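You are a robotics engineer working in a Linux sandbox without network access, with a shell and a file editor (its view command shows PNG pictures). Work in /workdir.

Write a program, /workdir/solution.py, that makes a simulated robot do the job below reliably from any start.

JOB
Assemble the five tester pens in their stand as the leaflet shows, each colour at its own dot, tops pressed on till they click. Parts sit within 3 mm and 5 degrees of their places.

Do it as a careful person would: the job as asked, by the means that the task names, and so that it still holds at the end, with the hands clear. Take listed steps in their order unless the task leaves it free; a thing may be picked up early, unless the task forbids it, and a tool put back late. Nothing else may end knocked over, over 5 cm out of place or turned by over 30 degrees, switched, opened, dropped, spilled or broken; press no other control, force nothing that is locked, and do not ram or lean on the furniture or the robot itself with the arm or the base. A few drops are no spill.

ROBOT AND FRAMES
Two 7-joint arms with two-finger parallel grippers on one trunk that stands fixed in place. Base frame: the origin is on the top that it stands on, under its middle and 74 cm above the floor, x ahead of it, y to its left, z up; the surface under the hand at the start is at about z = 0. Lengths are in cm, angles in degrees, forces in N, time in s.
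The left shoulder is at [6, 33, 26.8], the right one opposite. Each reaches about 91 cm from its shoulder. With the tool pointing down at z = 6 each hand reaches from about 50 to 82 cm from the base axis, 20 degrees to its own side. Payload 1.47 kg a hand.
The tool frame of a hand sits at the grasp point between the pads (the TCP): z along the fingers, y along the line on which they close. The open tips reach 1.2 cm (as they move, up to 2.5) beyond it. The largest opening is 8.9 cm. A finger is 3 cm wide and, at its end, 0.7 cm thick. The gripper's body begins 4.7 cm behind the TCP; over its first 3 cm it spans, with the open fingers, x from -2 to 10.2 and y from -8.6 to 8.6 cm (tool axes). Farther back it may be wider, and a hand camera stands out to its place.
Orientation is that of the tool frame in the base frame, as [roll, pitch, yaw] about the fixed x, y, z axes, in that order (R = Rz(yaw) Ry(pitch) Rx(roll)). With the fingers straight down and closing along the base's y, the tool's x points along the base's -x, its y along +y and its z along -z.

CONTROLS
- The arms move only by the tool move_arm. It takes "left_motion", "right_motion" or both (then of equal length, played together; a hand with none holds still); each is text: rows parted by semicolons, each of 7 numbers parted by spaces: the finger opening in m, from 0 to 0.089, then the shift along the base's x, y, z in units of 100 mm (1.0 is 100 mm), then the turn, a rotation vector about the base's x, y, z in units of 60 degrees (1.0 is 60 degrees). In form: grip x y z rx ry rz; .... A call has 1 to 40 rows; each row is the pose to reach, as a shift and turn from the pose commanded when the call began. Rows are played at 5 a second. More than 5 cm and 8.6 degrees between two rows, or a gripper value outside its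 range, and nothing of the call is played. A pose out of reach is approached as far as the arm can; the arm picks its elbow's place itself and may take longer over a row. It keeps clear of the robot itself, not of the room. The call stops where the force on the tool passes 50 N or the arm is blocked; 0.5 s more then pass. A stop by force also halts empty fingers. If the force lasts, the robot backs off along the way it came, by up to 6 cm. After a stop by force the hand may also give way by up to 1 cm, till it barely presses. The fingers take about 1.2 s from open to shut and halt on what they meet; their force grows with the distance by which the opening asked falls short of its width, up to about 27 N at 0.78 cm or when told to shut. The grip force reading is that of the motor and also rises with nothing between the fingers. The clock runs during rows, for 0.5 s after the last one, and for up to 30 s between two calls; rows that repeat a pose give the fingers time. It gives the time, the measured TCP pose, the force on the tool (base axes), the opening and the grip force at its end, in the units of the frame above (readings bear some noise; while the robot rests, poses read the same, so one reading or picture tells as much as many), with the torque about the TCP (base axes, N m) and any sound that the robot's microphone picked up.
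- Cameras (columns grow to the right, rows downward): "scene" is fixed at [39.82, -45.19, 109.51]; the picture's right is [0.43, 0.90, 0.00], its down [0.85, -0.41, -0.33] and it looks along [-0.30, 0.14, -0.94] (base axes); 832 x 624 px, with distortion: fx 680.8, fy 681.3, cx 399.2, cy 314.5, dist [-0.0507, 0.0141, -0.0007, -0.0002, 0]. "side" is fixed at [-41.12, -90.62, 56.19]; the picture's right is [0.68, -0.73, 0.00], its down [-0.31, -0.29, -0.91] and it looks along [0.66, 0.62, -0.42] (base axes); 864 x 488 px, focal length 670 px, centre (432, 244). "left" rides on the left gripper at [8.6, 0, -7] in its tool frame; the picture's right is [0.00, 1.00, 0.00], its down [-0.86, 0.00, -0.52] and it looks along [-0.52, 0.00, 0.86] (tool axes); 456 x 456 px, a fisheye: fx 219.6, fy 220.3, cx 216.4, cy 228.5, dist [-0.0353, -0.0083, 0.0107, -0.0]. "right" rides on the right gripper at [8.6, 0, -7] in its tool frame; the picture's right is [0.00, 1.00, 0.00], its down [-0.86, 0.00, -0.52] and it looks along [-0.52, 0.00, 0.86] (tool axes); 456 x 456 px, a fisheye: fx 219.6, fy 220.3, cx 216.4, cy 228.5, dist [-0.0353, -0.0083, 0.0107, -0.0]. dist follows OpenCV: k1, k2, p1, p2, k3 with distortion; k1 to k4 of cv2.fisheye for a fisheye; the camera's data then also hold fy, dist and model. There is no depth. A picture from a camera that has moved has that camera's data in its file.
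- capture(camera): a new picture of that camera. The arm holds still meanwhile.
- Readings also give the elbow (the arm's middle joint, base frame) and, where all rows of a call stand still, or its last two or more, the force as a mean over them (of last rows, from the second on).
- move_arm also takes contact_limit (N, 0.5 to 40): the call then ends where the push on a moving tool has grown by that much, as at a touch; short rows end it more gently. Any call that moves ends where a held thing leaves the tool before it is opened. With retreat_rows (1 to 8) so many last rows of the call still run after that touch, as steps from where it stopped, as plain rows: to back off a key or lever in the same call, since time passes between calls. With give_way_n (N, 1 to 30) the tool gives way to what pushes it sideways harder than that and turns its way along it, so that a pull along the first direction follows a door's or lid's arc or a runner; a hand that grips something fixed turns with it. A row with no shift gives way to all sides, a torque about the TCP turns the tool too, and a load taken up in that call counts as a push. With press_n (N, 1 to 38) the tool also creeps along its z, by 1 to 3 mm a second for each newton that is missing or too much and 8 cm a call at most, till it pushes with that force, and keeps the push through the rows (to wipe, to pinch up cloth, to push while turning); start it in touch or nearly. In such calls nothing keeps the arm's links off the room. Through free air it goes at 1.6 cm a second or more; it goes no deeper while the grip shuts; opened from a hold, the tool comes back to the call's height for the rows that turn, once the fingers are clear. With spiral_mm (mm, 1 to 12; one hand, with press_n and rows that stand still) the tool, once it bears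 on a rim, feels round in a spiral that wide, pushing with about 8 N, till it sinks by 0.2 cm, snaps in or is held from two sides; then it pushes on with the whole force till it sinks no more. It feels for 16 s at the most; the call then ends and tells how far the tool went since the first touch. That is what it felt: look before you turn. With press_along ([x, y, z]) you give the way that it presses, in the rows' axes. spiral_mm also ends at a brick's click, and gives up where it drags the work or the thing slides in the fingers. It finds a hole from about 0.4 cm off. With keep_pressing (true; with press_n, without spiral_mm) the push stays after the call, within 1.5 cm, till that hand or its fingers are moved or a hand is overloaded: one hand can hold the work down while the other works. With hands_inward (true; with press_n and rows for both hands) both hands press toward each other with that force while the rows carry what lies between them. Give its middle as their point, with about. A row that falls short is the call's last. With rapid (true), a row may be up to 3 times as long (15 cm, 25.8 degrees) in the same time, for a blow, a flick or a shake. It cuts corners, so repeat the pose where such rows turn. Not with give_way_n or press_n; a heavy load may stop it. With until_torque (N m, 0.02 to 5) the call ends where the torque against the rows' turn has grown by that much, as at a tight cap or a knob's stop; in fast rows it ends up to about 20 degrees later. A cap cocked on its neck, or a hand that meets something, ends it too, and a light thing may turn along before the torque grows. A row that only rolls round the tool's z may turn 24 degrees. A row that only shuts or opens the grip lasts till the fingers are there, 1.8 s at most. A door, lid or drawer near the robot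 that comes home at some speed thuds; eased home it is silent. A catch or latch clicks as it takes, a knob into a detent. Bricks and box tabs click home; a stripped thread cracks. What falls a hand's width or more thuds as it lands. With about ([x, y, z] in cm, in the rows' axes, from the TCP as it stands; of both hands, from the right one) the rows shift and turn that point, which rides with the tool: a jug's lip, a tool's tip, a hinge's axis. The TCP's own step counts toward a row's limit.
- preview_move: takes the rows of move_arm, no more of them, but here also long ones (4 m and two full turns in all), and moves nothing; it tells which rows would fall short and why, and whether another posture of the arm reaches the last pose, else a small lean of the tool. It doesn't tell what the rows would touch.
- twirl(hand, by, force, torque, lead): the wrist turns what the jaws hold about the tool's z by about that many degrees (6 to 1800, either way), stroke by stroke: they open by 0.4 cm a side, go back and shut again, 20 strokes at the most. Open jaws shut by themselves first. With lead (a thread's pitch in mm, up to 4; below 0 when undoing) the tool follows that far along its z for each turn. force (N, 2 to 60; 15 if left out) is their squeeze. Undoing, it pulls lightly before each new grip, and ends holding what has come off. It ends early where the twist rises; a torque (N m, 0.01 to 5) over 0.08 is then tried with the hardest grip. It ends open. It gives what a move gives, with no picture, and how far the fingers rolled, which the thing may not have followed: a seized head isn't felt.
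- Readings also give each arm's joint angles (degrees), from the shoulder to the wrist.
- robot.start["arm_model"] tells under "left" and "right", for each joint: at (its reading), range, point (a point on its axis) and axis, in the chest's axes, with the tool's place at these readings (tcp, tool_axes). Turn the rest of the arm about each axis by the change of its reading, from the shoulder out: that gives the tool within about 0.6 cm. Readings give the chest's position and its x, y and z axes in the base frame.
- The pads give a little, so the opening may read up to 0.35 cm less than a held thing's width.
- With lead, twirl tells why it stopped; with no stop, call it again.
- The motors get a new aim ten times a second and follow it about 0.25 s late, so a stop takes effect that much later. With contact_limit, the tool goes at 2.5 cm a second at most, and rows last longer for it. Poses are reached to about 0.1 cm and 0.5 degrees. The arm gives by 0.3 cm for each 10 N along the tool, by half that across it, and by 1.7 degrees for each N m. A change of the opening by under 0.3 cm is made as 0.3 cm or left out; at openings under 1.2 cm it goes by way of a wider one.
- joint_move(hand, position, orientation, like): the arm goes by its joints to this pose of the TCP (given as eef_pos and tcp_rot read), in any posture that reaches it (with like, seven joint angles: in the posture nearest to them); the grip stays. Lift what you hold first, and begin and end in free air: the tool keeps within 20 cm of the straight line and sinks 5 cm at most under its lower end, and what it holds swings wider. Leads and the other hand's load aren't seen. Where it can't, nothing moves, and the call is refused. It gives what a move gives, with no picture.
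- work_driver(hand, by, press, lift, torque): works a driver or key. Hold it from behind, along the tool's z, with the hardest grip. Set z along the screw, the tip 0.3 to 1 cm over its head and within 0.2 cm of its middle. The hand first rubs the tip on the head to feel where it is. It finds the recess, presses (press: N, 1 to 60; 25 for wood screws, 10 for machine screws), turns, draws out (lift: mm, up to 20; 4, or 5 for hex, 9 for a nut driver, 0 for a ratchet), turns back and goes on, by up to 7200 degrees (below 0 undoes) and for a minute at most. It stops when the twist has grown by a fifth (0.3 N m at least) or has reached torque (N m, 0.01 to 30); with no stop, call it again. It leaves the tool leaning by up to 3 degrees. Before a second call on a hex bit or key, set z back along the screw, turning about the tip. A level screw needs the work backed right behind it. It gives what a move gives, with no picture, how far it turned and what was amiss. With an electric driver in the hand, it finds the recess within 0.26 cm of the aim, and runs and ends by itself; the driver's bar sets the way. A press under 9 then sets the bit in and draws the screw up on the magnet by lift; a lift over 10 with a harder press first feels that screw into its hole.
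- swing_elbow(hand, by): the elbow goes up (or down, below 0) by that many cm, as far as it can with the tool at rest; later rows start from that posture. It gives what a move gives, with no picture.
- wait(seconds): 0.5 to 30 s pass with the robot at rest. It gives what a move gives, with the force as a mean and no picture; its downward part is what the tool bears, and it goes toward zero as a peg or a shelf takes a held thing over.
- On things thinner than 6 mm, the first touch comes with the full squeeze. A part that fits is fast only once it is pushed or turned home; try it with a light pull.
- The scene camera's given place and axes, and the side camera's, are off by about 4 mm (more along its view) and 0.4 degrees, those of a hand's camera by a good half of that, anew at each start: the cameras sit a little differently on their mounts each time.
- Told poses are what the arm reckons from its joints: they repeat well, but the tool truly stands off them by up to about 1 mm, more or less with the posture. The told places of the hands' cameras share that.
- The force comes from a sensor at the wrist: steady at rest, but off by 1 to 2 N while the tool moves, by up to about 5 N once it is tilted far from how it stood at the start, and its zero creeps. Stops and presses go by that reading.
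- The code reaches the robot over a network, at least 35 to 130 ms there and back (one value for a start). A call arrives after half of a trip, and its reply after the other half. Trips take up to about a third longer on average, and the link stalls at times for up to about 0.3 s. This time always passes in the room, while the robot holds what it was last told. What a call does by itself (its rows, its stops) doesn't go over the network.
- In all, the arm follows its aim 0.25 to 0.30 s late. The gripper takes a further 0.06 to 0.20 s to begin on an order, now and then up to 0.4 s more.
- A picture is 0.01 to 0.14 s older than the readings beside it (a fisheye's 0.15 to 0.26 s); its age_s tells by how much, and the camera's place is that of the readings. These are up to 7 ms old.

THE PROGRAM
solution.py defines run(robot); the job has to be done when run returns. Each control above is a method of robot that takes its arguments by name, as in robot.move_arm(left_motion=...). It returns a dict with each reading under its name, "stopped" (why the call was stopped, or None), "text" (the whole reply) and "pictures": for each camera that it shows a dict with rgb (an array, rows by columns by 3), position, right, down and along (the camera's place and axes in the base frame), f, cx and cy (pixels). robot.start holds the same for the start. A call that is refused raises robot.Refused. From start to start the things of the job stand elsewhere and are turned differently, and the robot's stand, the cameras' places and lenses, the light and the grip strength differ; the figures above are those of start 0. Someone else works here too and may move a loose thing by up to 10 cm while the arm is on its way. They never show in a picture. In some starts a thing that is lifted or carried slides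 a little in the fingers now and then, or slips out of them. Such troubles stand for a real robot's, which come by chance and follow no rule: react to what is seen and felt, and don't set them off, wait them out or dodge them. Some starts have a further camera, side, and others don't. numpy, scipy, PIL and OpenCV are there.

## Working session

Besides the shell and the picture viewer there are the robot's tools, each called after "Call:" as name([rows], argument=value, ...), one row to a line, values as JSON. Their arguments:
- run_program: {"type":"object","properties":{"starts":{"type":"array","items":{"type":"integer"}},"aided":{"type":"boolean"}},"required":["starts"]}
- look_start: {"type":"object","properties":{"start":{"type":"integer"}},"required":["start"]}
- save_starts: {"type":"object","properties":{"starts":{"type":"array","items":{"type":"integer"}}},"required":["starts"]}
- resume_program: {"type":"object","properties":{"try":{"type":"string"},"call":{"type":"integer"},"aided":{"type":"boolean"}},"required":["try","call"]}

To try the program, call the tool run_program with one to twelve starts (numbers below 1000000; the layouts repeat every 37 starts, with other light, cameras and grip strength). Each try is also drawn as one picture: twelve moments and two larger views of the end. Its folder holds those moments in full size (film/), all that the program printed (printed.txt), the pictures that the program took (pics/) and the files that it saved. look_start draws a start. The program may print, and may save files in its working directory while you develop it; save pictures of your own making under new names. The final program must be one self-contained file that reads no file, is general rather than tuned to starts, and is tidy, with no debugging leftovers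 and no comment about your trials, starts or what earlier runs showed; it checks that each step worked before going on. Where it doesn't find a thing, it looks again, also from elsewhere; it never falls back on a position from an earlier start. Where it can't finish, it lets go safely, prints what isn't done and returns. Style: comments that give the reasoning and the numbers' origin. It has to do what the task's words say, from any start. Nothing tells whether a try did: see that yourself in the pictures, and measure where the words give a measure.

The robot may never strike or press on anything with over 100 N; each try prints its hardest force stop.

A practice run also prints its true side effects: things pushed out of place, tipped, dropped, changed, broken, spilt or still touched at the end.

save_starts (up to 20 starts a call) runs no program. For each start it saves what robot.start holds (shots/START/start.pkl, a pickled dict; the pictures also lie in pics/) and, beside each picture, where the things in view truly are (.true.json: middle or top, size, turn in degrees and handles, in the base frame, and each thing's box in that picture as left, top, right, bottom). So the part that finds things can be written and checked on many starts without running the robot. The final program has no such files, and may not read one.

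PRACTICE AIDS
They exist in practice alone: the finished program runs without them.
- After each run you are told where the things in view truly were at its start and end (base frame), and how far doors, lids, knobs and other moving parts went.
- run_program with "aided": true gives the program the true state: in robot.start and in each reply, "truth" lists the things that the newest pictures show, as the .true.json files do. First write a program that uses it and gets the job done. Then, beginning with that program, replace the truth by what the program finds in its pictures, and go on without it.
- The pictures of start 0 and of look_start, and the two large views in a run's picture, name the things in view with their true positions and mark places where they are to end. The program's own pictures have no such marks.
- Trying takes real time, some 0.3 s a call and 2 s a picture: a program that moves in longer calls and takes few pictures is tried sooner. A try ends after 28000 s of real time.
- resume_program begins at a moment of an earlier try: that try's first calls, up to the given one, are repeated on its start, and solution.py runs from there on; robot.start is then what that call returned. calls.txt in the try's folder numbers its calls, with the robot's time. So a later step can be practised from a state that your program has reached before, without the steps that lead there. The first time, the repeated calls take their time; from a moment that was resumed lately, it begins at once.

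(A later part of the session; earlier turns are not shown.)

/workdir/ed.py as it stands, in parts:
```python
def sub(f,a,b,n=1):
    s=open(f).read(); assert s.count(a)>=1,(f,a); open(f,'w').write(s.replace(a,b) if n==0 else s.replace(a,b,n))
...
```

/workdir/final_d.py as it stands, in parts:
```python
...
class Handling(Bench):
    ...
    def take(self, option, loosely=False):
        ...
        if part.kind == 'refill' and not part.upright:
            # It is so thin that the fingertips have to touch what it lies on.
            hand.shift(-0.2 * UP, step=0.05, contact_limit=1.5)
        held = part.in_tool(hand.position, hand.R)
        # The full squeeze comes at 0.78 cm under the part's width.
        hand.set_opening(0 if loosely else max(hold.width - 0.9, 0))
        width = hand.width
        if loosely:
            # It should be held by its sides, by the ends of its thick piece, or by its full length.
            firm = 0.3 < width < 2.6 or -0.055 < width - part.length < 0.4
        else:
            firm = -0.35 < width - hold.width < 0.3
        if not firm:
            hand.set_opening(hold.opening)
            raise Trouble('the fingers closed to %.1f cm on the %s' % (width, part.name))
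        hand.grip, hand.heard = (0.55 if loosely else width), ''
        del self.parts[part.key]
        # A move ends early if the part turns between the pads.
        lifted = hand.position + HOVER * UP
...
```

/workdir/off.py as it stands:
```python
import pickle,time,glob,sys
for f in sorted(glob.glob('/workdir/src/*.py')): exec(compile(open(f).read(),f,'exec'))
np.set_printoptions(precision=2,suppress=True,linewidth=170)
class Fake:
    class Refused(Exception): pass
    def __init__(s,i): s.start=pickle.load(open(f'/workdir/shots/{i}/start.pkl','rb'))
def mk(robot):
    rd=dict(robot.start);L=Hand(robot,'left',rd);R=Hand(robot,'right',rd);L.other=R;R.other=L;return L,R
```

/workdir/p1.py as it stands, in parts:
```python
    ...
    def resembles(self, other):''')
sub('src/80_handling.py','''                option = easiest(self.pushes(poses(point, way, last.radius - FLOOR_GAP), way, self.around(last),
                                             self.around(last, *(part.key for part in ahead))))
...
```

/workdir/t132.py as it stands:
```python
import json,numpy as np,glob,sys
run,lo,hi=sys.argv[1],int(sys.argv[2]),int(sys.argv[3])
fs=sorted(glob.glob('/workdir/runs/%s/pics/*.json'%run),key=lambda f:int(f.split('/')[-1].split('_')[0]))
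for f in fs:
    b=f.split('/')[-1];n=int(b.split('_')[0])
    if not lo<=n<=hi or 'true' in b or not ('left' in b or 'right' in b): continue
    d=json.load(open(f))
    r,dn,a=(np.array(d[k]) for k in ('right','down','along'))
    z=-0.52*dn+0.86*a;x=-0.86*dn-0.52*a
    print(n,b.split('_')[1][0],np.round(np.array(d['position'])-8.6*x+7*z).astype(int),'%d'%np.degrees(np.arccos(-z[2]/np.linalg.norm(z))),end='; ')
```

View /workdir/v/a.png

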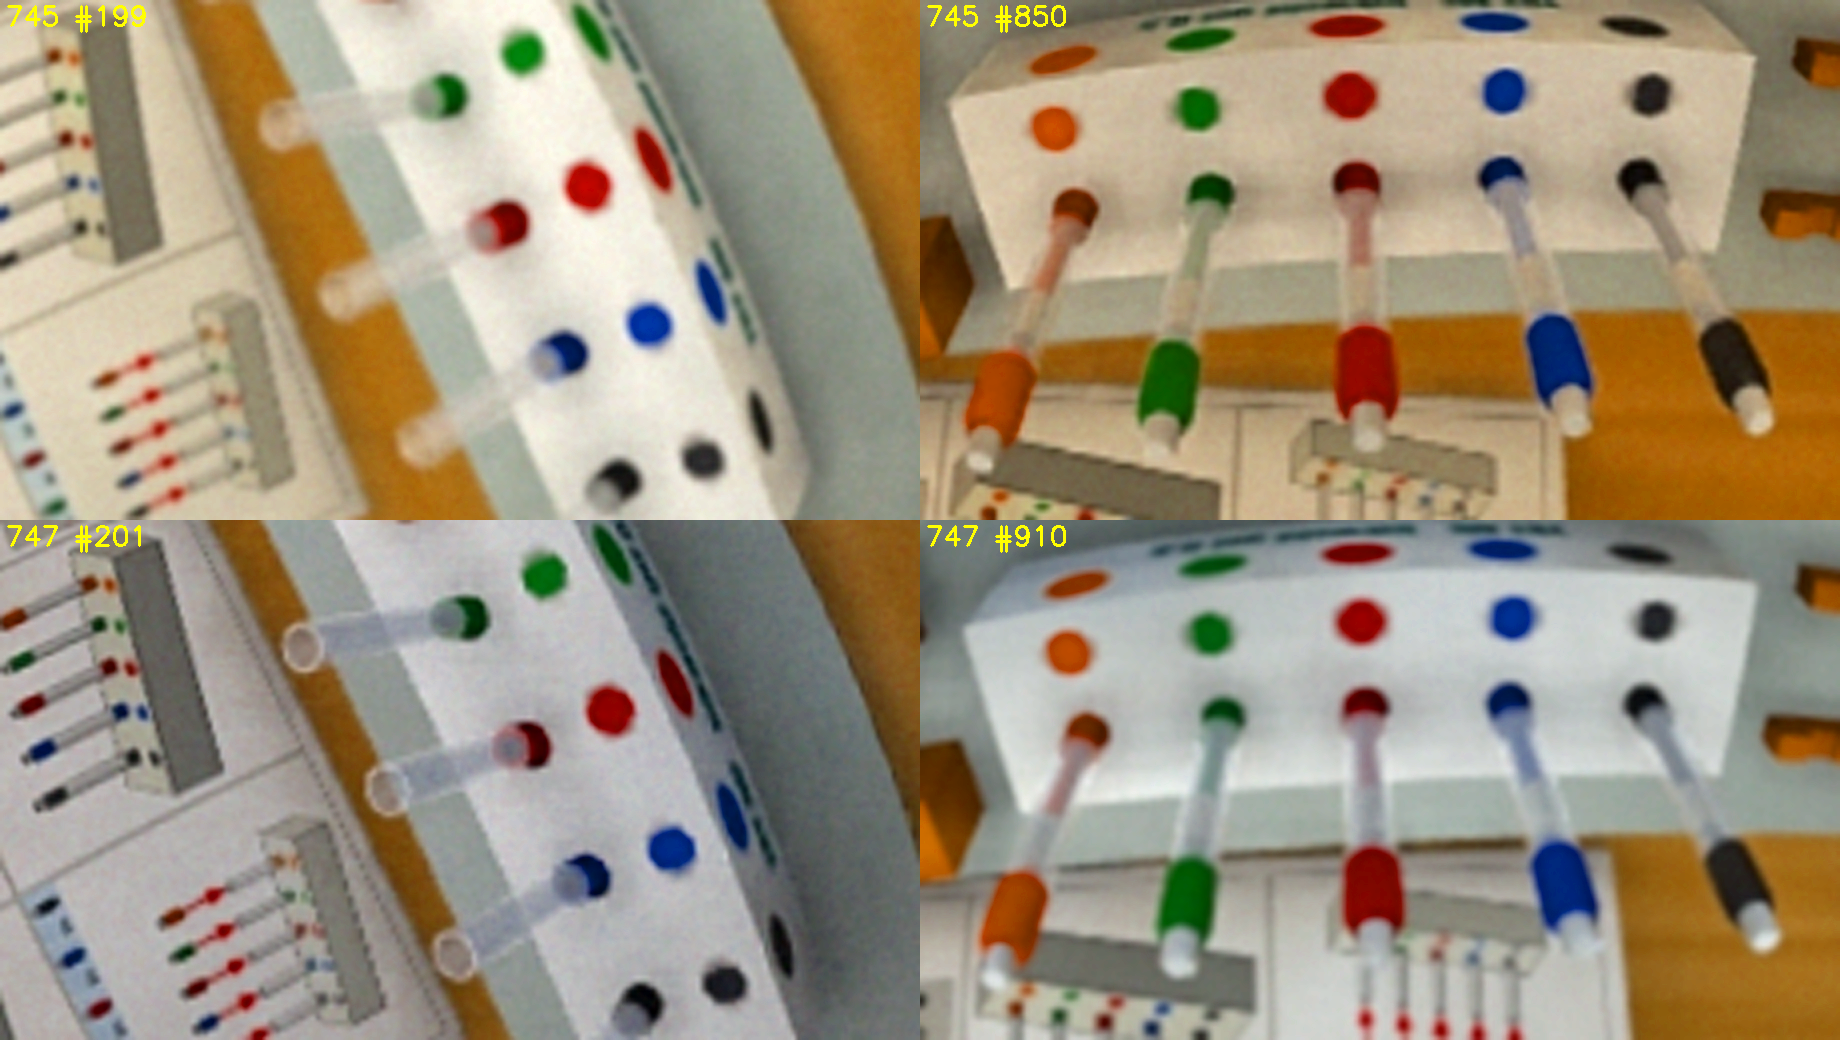

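```bash
cd /workdir && python3 t132.py 093_start746 400 1000; echo; cat src/40_parts.py | head -24; sed -n '/^4[5-9][0-9] /p;/^5[0-2][0-9] /p' runs/093_start747/calls.txt | awk '{printf "%s:%s:%s ",$1,$2,substr($4,1,4)}'
```

```text
401 l [ 36 -16  21] 0; 411 l [32 14 30] 0; 421 l [ 26 -26  10] 17; 424 l [ 27 -24  10] 17; 427 l [ 27 -23  10] 17; 431 l [ 27 -16  14] 0; 438 l [31 -3 22] 0; 442 l [21  2 21] 32; 452 l [ 25 -20  10] 17; 456 l [ 27 -12  14] 0; 467 l [31  1 22] 0; 470 l [20  4 20] 33; 483 l [ 26 -33  12] 0; 497 l [20 -5  9] 17; 501 l [ 18 -10  11] 0; 514 l [30  6 21] 89; 518 l [29 11 23] 17; 534 l [ 32 -27  12] 0; 549 l [ 21 -16   9] 17; 553 l [ 18 -11  11] 30; 563 l [29  9 21] 60; 567 l [29 11 23] 17; 580 l [ 32 -18  12] 0; 591 l [ 26 -15  10] 17; 594 l [ 29 -18  14] 9; 597 l [ 24 -14  12] 29; 600 l [ 31 -19  12] 0; 609 l [ 24 -18  10] 17; 612 l [ 29 -18  14] 9; 615 l [ 24 -14  12] 29; 618 l [ 31 -18  12] 0; 628 l [ 24 -18  10] 17; 631 l [ 29 -18  14] 9; 634 l [ 24 -14  12] 29; 638 l [ 31 -18  12] 0; 647 l [ 25 -15  10] 17; 650 l [ 29 -18  14] 9; 653 l [ 24 -14  12] 29; 657 l [ 31 -18  12] 0; 671 l [ 24 -14   9] 17; 675 l [19 -5 12] 22; 679 l [ 19 -10  13] 9; 685 l [ 18 -10  11] 0; 698 l [32 16 21] 90; 703 l [32  6 24] 0; 718 l [29  6 24] 17; 723 l [32  6 24] 9; 727 l [33  5 24] 12; 
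# ---------------------------------------------------------------- the parts

COLOURS = ('black', 'blue', 'red', 'green', 'orange')
# Each part as cylinders (from, to, radius) along its axis, counted from the end that points down in the pen.
# The last one is white or clear, the others have the pen's colour. All sizes are measured in rectified pictures.
SHAPES = {'barrel': ((0, 1.0, 0.35), (1.0, 2.0, 0.48), (2.0, 5.7, 0.62), (5.7, 11.8, 0.58)),
          'refill': ((0.6, 9.0, 0.23), (9.0, 10.5, 0.3)),
          'top': ((0, 0.8, 0.4), (0.8, 2.8, 0.65), (2.8, 3.6, 0.43))}


class Part:
    def __init__(self, kind, colour, tip, axis):
        self.kind, self.colour, self.tip, self.axis = kind, colour, np.asarray(tip, float), unit(axis)
        self.length, self.radius = SHAPES[kind][-1][1], max(r for _, _, r in SHAPES[kind])

    key = property(lambda self: (self.kind, self.colour))
    name = property(lambda self: '%s %s' % (self.colour, self.kind))
    centre = property(lambda self: self.at(self.length / 2))
    upright = property(lambda self: self.axis[2] > 0.9)

    def at(self, along):
        return self.tip + np.multiply.outer(along, self.axis)

    def placed(self, tip, axis):
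450:779.3:join 451:781.9:move 452:783.0:move 453:786.6:move 454:789.1:move 455:790.2:move 456:792.5:move 457:794.0:move 458:796.7:join 459:798.7:join 460:800.0:join 461:801.6:join 462:802.7:join 463:803.8:wait 464:803.9:capt 465:807.8:move 466:809.8:join 467:813.0:move 468:815.1:move 469:819.2:move 470:820.2:move 471:821.8:move 472:825.9:move 473:828.1:join 474:829.2:wait 475:829.4:capt 476:831.4:join 477:832.5:wait 478:832.6:capt 479:834.7:join 480:836.3:join 481:837.4:wait 482:837.5:capt 483:839.3:join 484:840.6:join 485:841.8:wait 486:841.9:capt 487:843.3:join 488:844.4:wait 489:844.5:capt 490:847.0:join 491:848.8:join 492:851.0:join 493:853.1:join 494:854.3:wait 495:854.4:capt 496:856.4:join 497:858.4:join 498:859.3:join 499:861.5:join 500:863.7:join 501:864.8:wait 502:864.9:capt 503:867.0:join 504:868.1:wait 505:868.2:capt 506:869.9:join 507:871.2:wait 508:871.4:capt 509:877.7:move 510:879.6:join 511:881.3:join 512:883.4:move 513:884.4:move 514:885.5:move 515:887.6:move 516:889.7:move 517:891.6:move 518:892.9:move 519:894.8:move 520:897.0:join 521:898.5:join 522:900.6:move 523:902.5:move 524:904.8:move 525:906.6:move 526:907.9:move 527:909.6:move 528:911.2:join 529:913.4:join 
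```

```bash
cd /workdir && python3 t100.py 093_start746 580 594 600 618 638 657 && cp v/a.png v/b.png && python3 t100.py 093_start747 515 527 530 534 555 558; grep -n "0.055" -B6 -A6 src_0*/80_handling.py | grep -n "0.055" | head; ls takes.pkl; grep -l takes.pkl *.py
```

```text
7:src_089/80_handling.py:137:            firm = 0.3 < width < 2.6 or -0.055 < width - part.length < 0.4
21:src_090/80_handling.py:137:            firm = 0.3 < width < 2.6 or -0.055 < width - part.length < 0.4
35:src_093/80_handling.py:137:            firm = 0.3 < width < 2.6 or -0.055 < width - part.length < 0.4
takes.pkl
t122.py
t123.py
t124.py
t130.py
```

View /workdir/v/b.png

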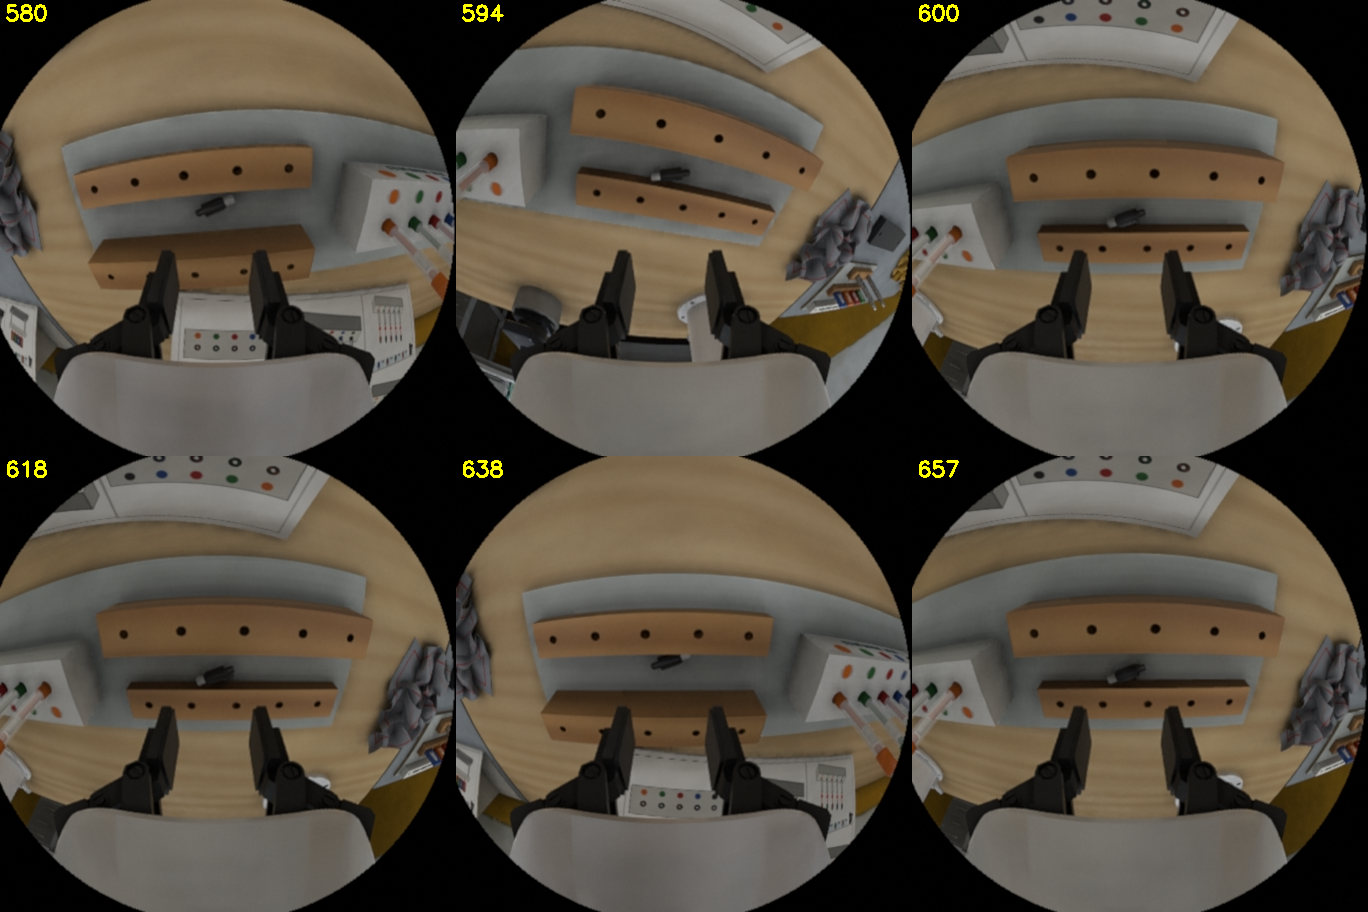

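View /workdir/v/a.png

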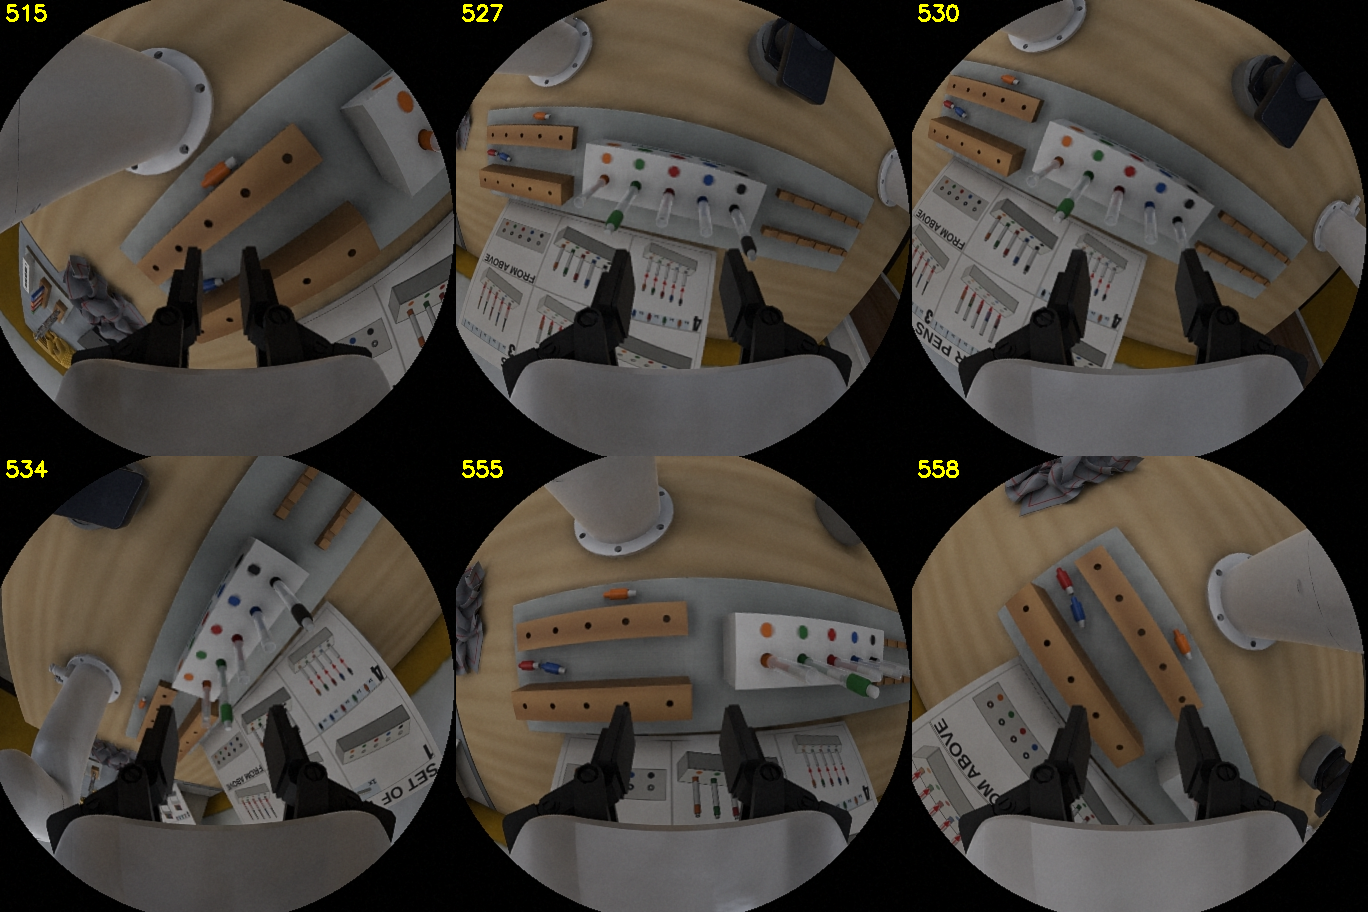

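```bash
cd /workdir && cat t130.py; python3 t130.py 2>&1 | tail -70
```

```text
import pickle,numpy as np
from off import *
np.set_printoptions(precision=2,suppress=True,linewidth=200)
T=pickle.load(open('takes.pkl','rb'))
for t in T:
    t['bite']=finger_reach(t['w'])-t['c'][2];t['side']=1.5-abs(t['c'][0])
    t['slant']=np.degrees(np.arcsin(min(1,abs(heading(t['yaw'])@t['R'][:,1]))))
L=[t for t in T if not t['fit']]
print('slant bins: n, side, end(>3.55), jam, slips')
for a in range(0,90,10):
    S=[t for t in L if a<=t['slant']<a+10]
    print(a,len(S),sum(t['w']<1.5 for t in S),sum(t['w']>3.55 for t in S),sum(1.5<=t['w']<=3.55 for t in S),[(t['w'],t['slip']) for t in S if t['slip'] is not None])
print(sorted(t['w'] for t in L if t['w']>1.5))
slant bins: n, side, end(>3.55), jam, slips
0 79 0 79 0 [(3.6, 5), (3.6, 2), (3.6, 0)]
10 61 4 47 10 [(3.6, 1), (1.16, 0), (3.6, 1), (2.87, 0), (3.51, 3), (3.6, 1), (3.57, 4), (2.93, 0)]
20 39 18 1 20 [(3.48, 1), (3.47, 6)]
30 32 26 0 6 []
40 11 8 0 3 []
50 30 29 0 1 [(1.84, 0), (1.24, 2)]
60 19 15 0 4 []
70 12 10 1 1 []
80 94 88 0 6 [(1.23, 0), (1.23, 1), (1.23, 1), (1.25, 12), (1.24, 3), (1.24, 0)]
[1.84, 2.0, 2.0, 2.0, 2.0, 2.0, 2.07, 2.2, 2.24, 2.24, 2.25, 2.26, 2.27, 2.27, 2.27, 2.28, 2.28, 2.28, 2.29, 2.31, 2.31, 2.31, 2.31, 2.31, 2.32, 2.32, 2.32, 2.32, 2.32, 2.32, 2.33, 2.41, 2.67, 2.87, 2.87, 2.93, 3.34, 3.35, 3.38, 3.46, 3.46, 3.47, 3.47, 3.48, 3.51, 3.51, 3.52, 3.52, 3.55, 3.55, 3.55, 3.56, 3.56, 3.56, 3.56, 3.56, 3.56, 3.56, 3.57, 3.57, 3.57, 3.57, 3.57, 3.57, 3.57, 3.57, 3.58, 3.59, 3.59, 3.59, 3.59, 3.59, 3.59, 3.59, 3.59, 3.59, 3.59, 3.59, 3.59, 3.59, 3.59, 3.59, 3.59, 3.59, 3.59, 3.59, 3.6, 3.6, 3.6, 3.6, 3.6, 3.6, 3.6, 3.6, 3.6, 3.6, 3.6, 3.6, 3.6, 3.6, 3.6, 3.6, 3.6, 3.6, 3.6, 3.6, 3.6, 3.6, 3.6, 3.6, 3.6, 3.6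, 3.6, 3.6, 3.6, 3.6, 3.6, 3.6, 3.6, 3.6, 3.6, 3.6, 3.6, 3.6, 3.6, 3.6, 3.6, 3.6, 3.6, 3.6, 3.6, 3.6, 3.6, 3.6, 3.6, 3.6, 3.6, 3.6, 3.6, 3.6, 3.6, 3.6, 3.6, 3.6, 3.6, 3.6, 3.6, 3.6, 3.6, 3.6, 3.6, 3.6, 3.6, 3.6, 3.6, 3.6, 3.6, 3.6, 3.6, 3.6, 3.6, 3.61, 3.61, 3.61, 3.61, 3.61, 3.61, 3.61, 3.61, 3.61, 3.61, 3.61, 3.63, 3.63, 3.64, 3.64, 3.64, 3.64, 3.65]
```

```bash
cd /workdir && cat > p2.py <<'P'
from ed import *
sub('src/80_handling.py','''            # It should be held by its sides, by the ends of its thick piece, or by its full length.
            firm = 0.3 < width < 2.6 or -0.055 < width - part.length < 0.4
''','''            # It should be held by its sides, by the ends of its thick piece, or by its full length. Jammed across
            # its corners it reads up to 0.3 cm less and may spring out, which is risked only after four setbacks.
            short = 0.055 if self.setbacks[part.key] < 4 else 0.3
            firm = 0.3 < width < 2.6 or -short < width - part.length < 0.4
''')
P
python3 p2.py && ./build.sh && awk 'length>120' solution.py | wc -l && python3 -m py_compile solution.py && diff final_d.py solution.py; cp solution.py final_e.py; cp -r src src_094; md5sum solution.py
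```

```text
0
1684,1685c1684,1687
<             # It should be held by its sides, by the ends of its thick piece, or by its full length.
<             firm = 0.3 < width < 2.6 or -0.055 < width - part.length < 0.4
---
>             # It should be held by its sides, by the ends of its thick piece, or by its full length. Jammed across
>             # its corners it reads up to 0.3 cm less and may spring out, which is risked only after four setbacks.
>             short = 0.055 if self.setbacks[part.key] < 4 else 0.3
>             firm = 0.3 < width < 2.6 or -short < width - part.length < 0.4
3ba702a6070d41a6fc417013b702b75b  solution.py
```

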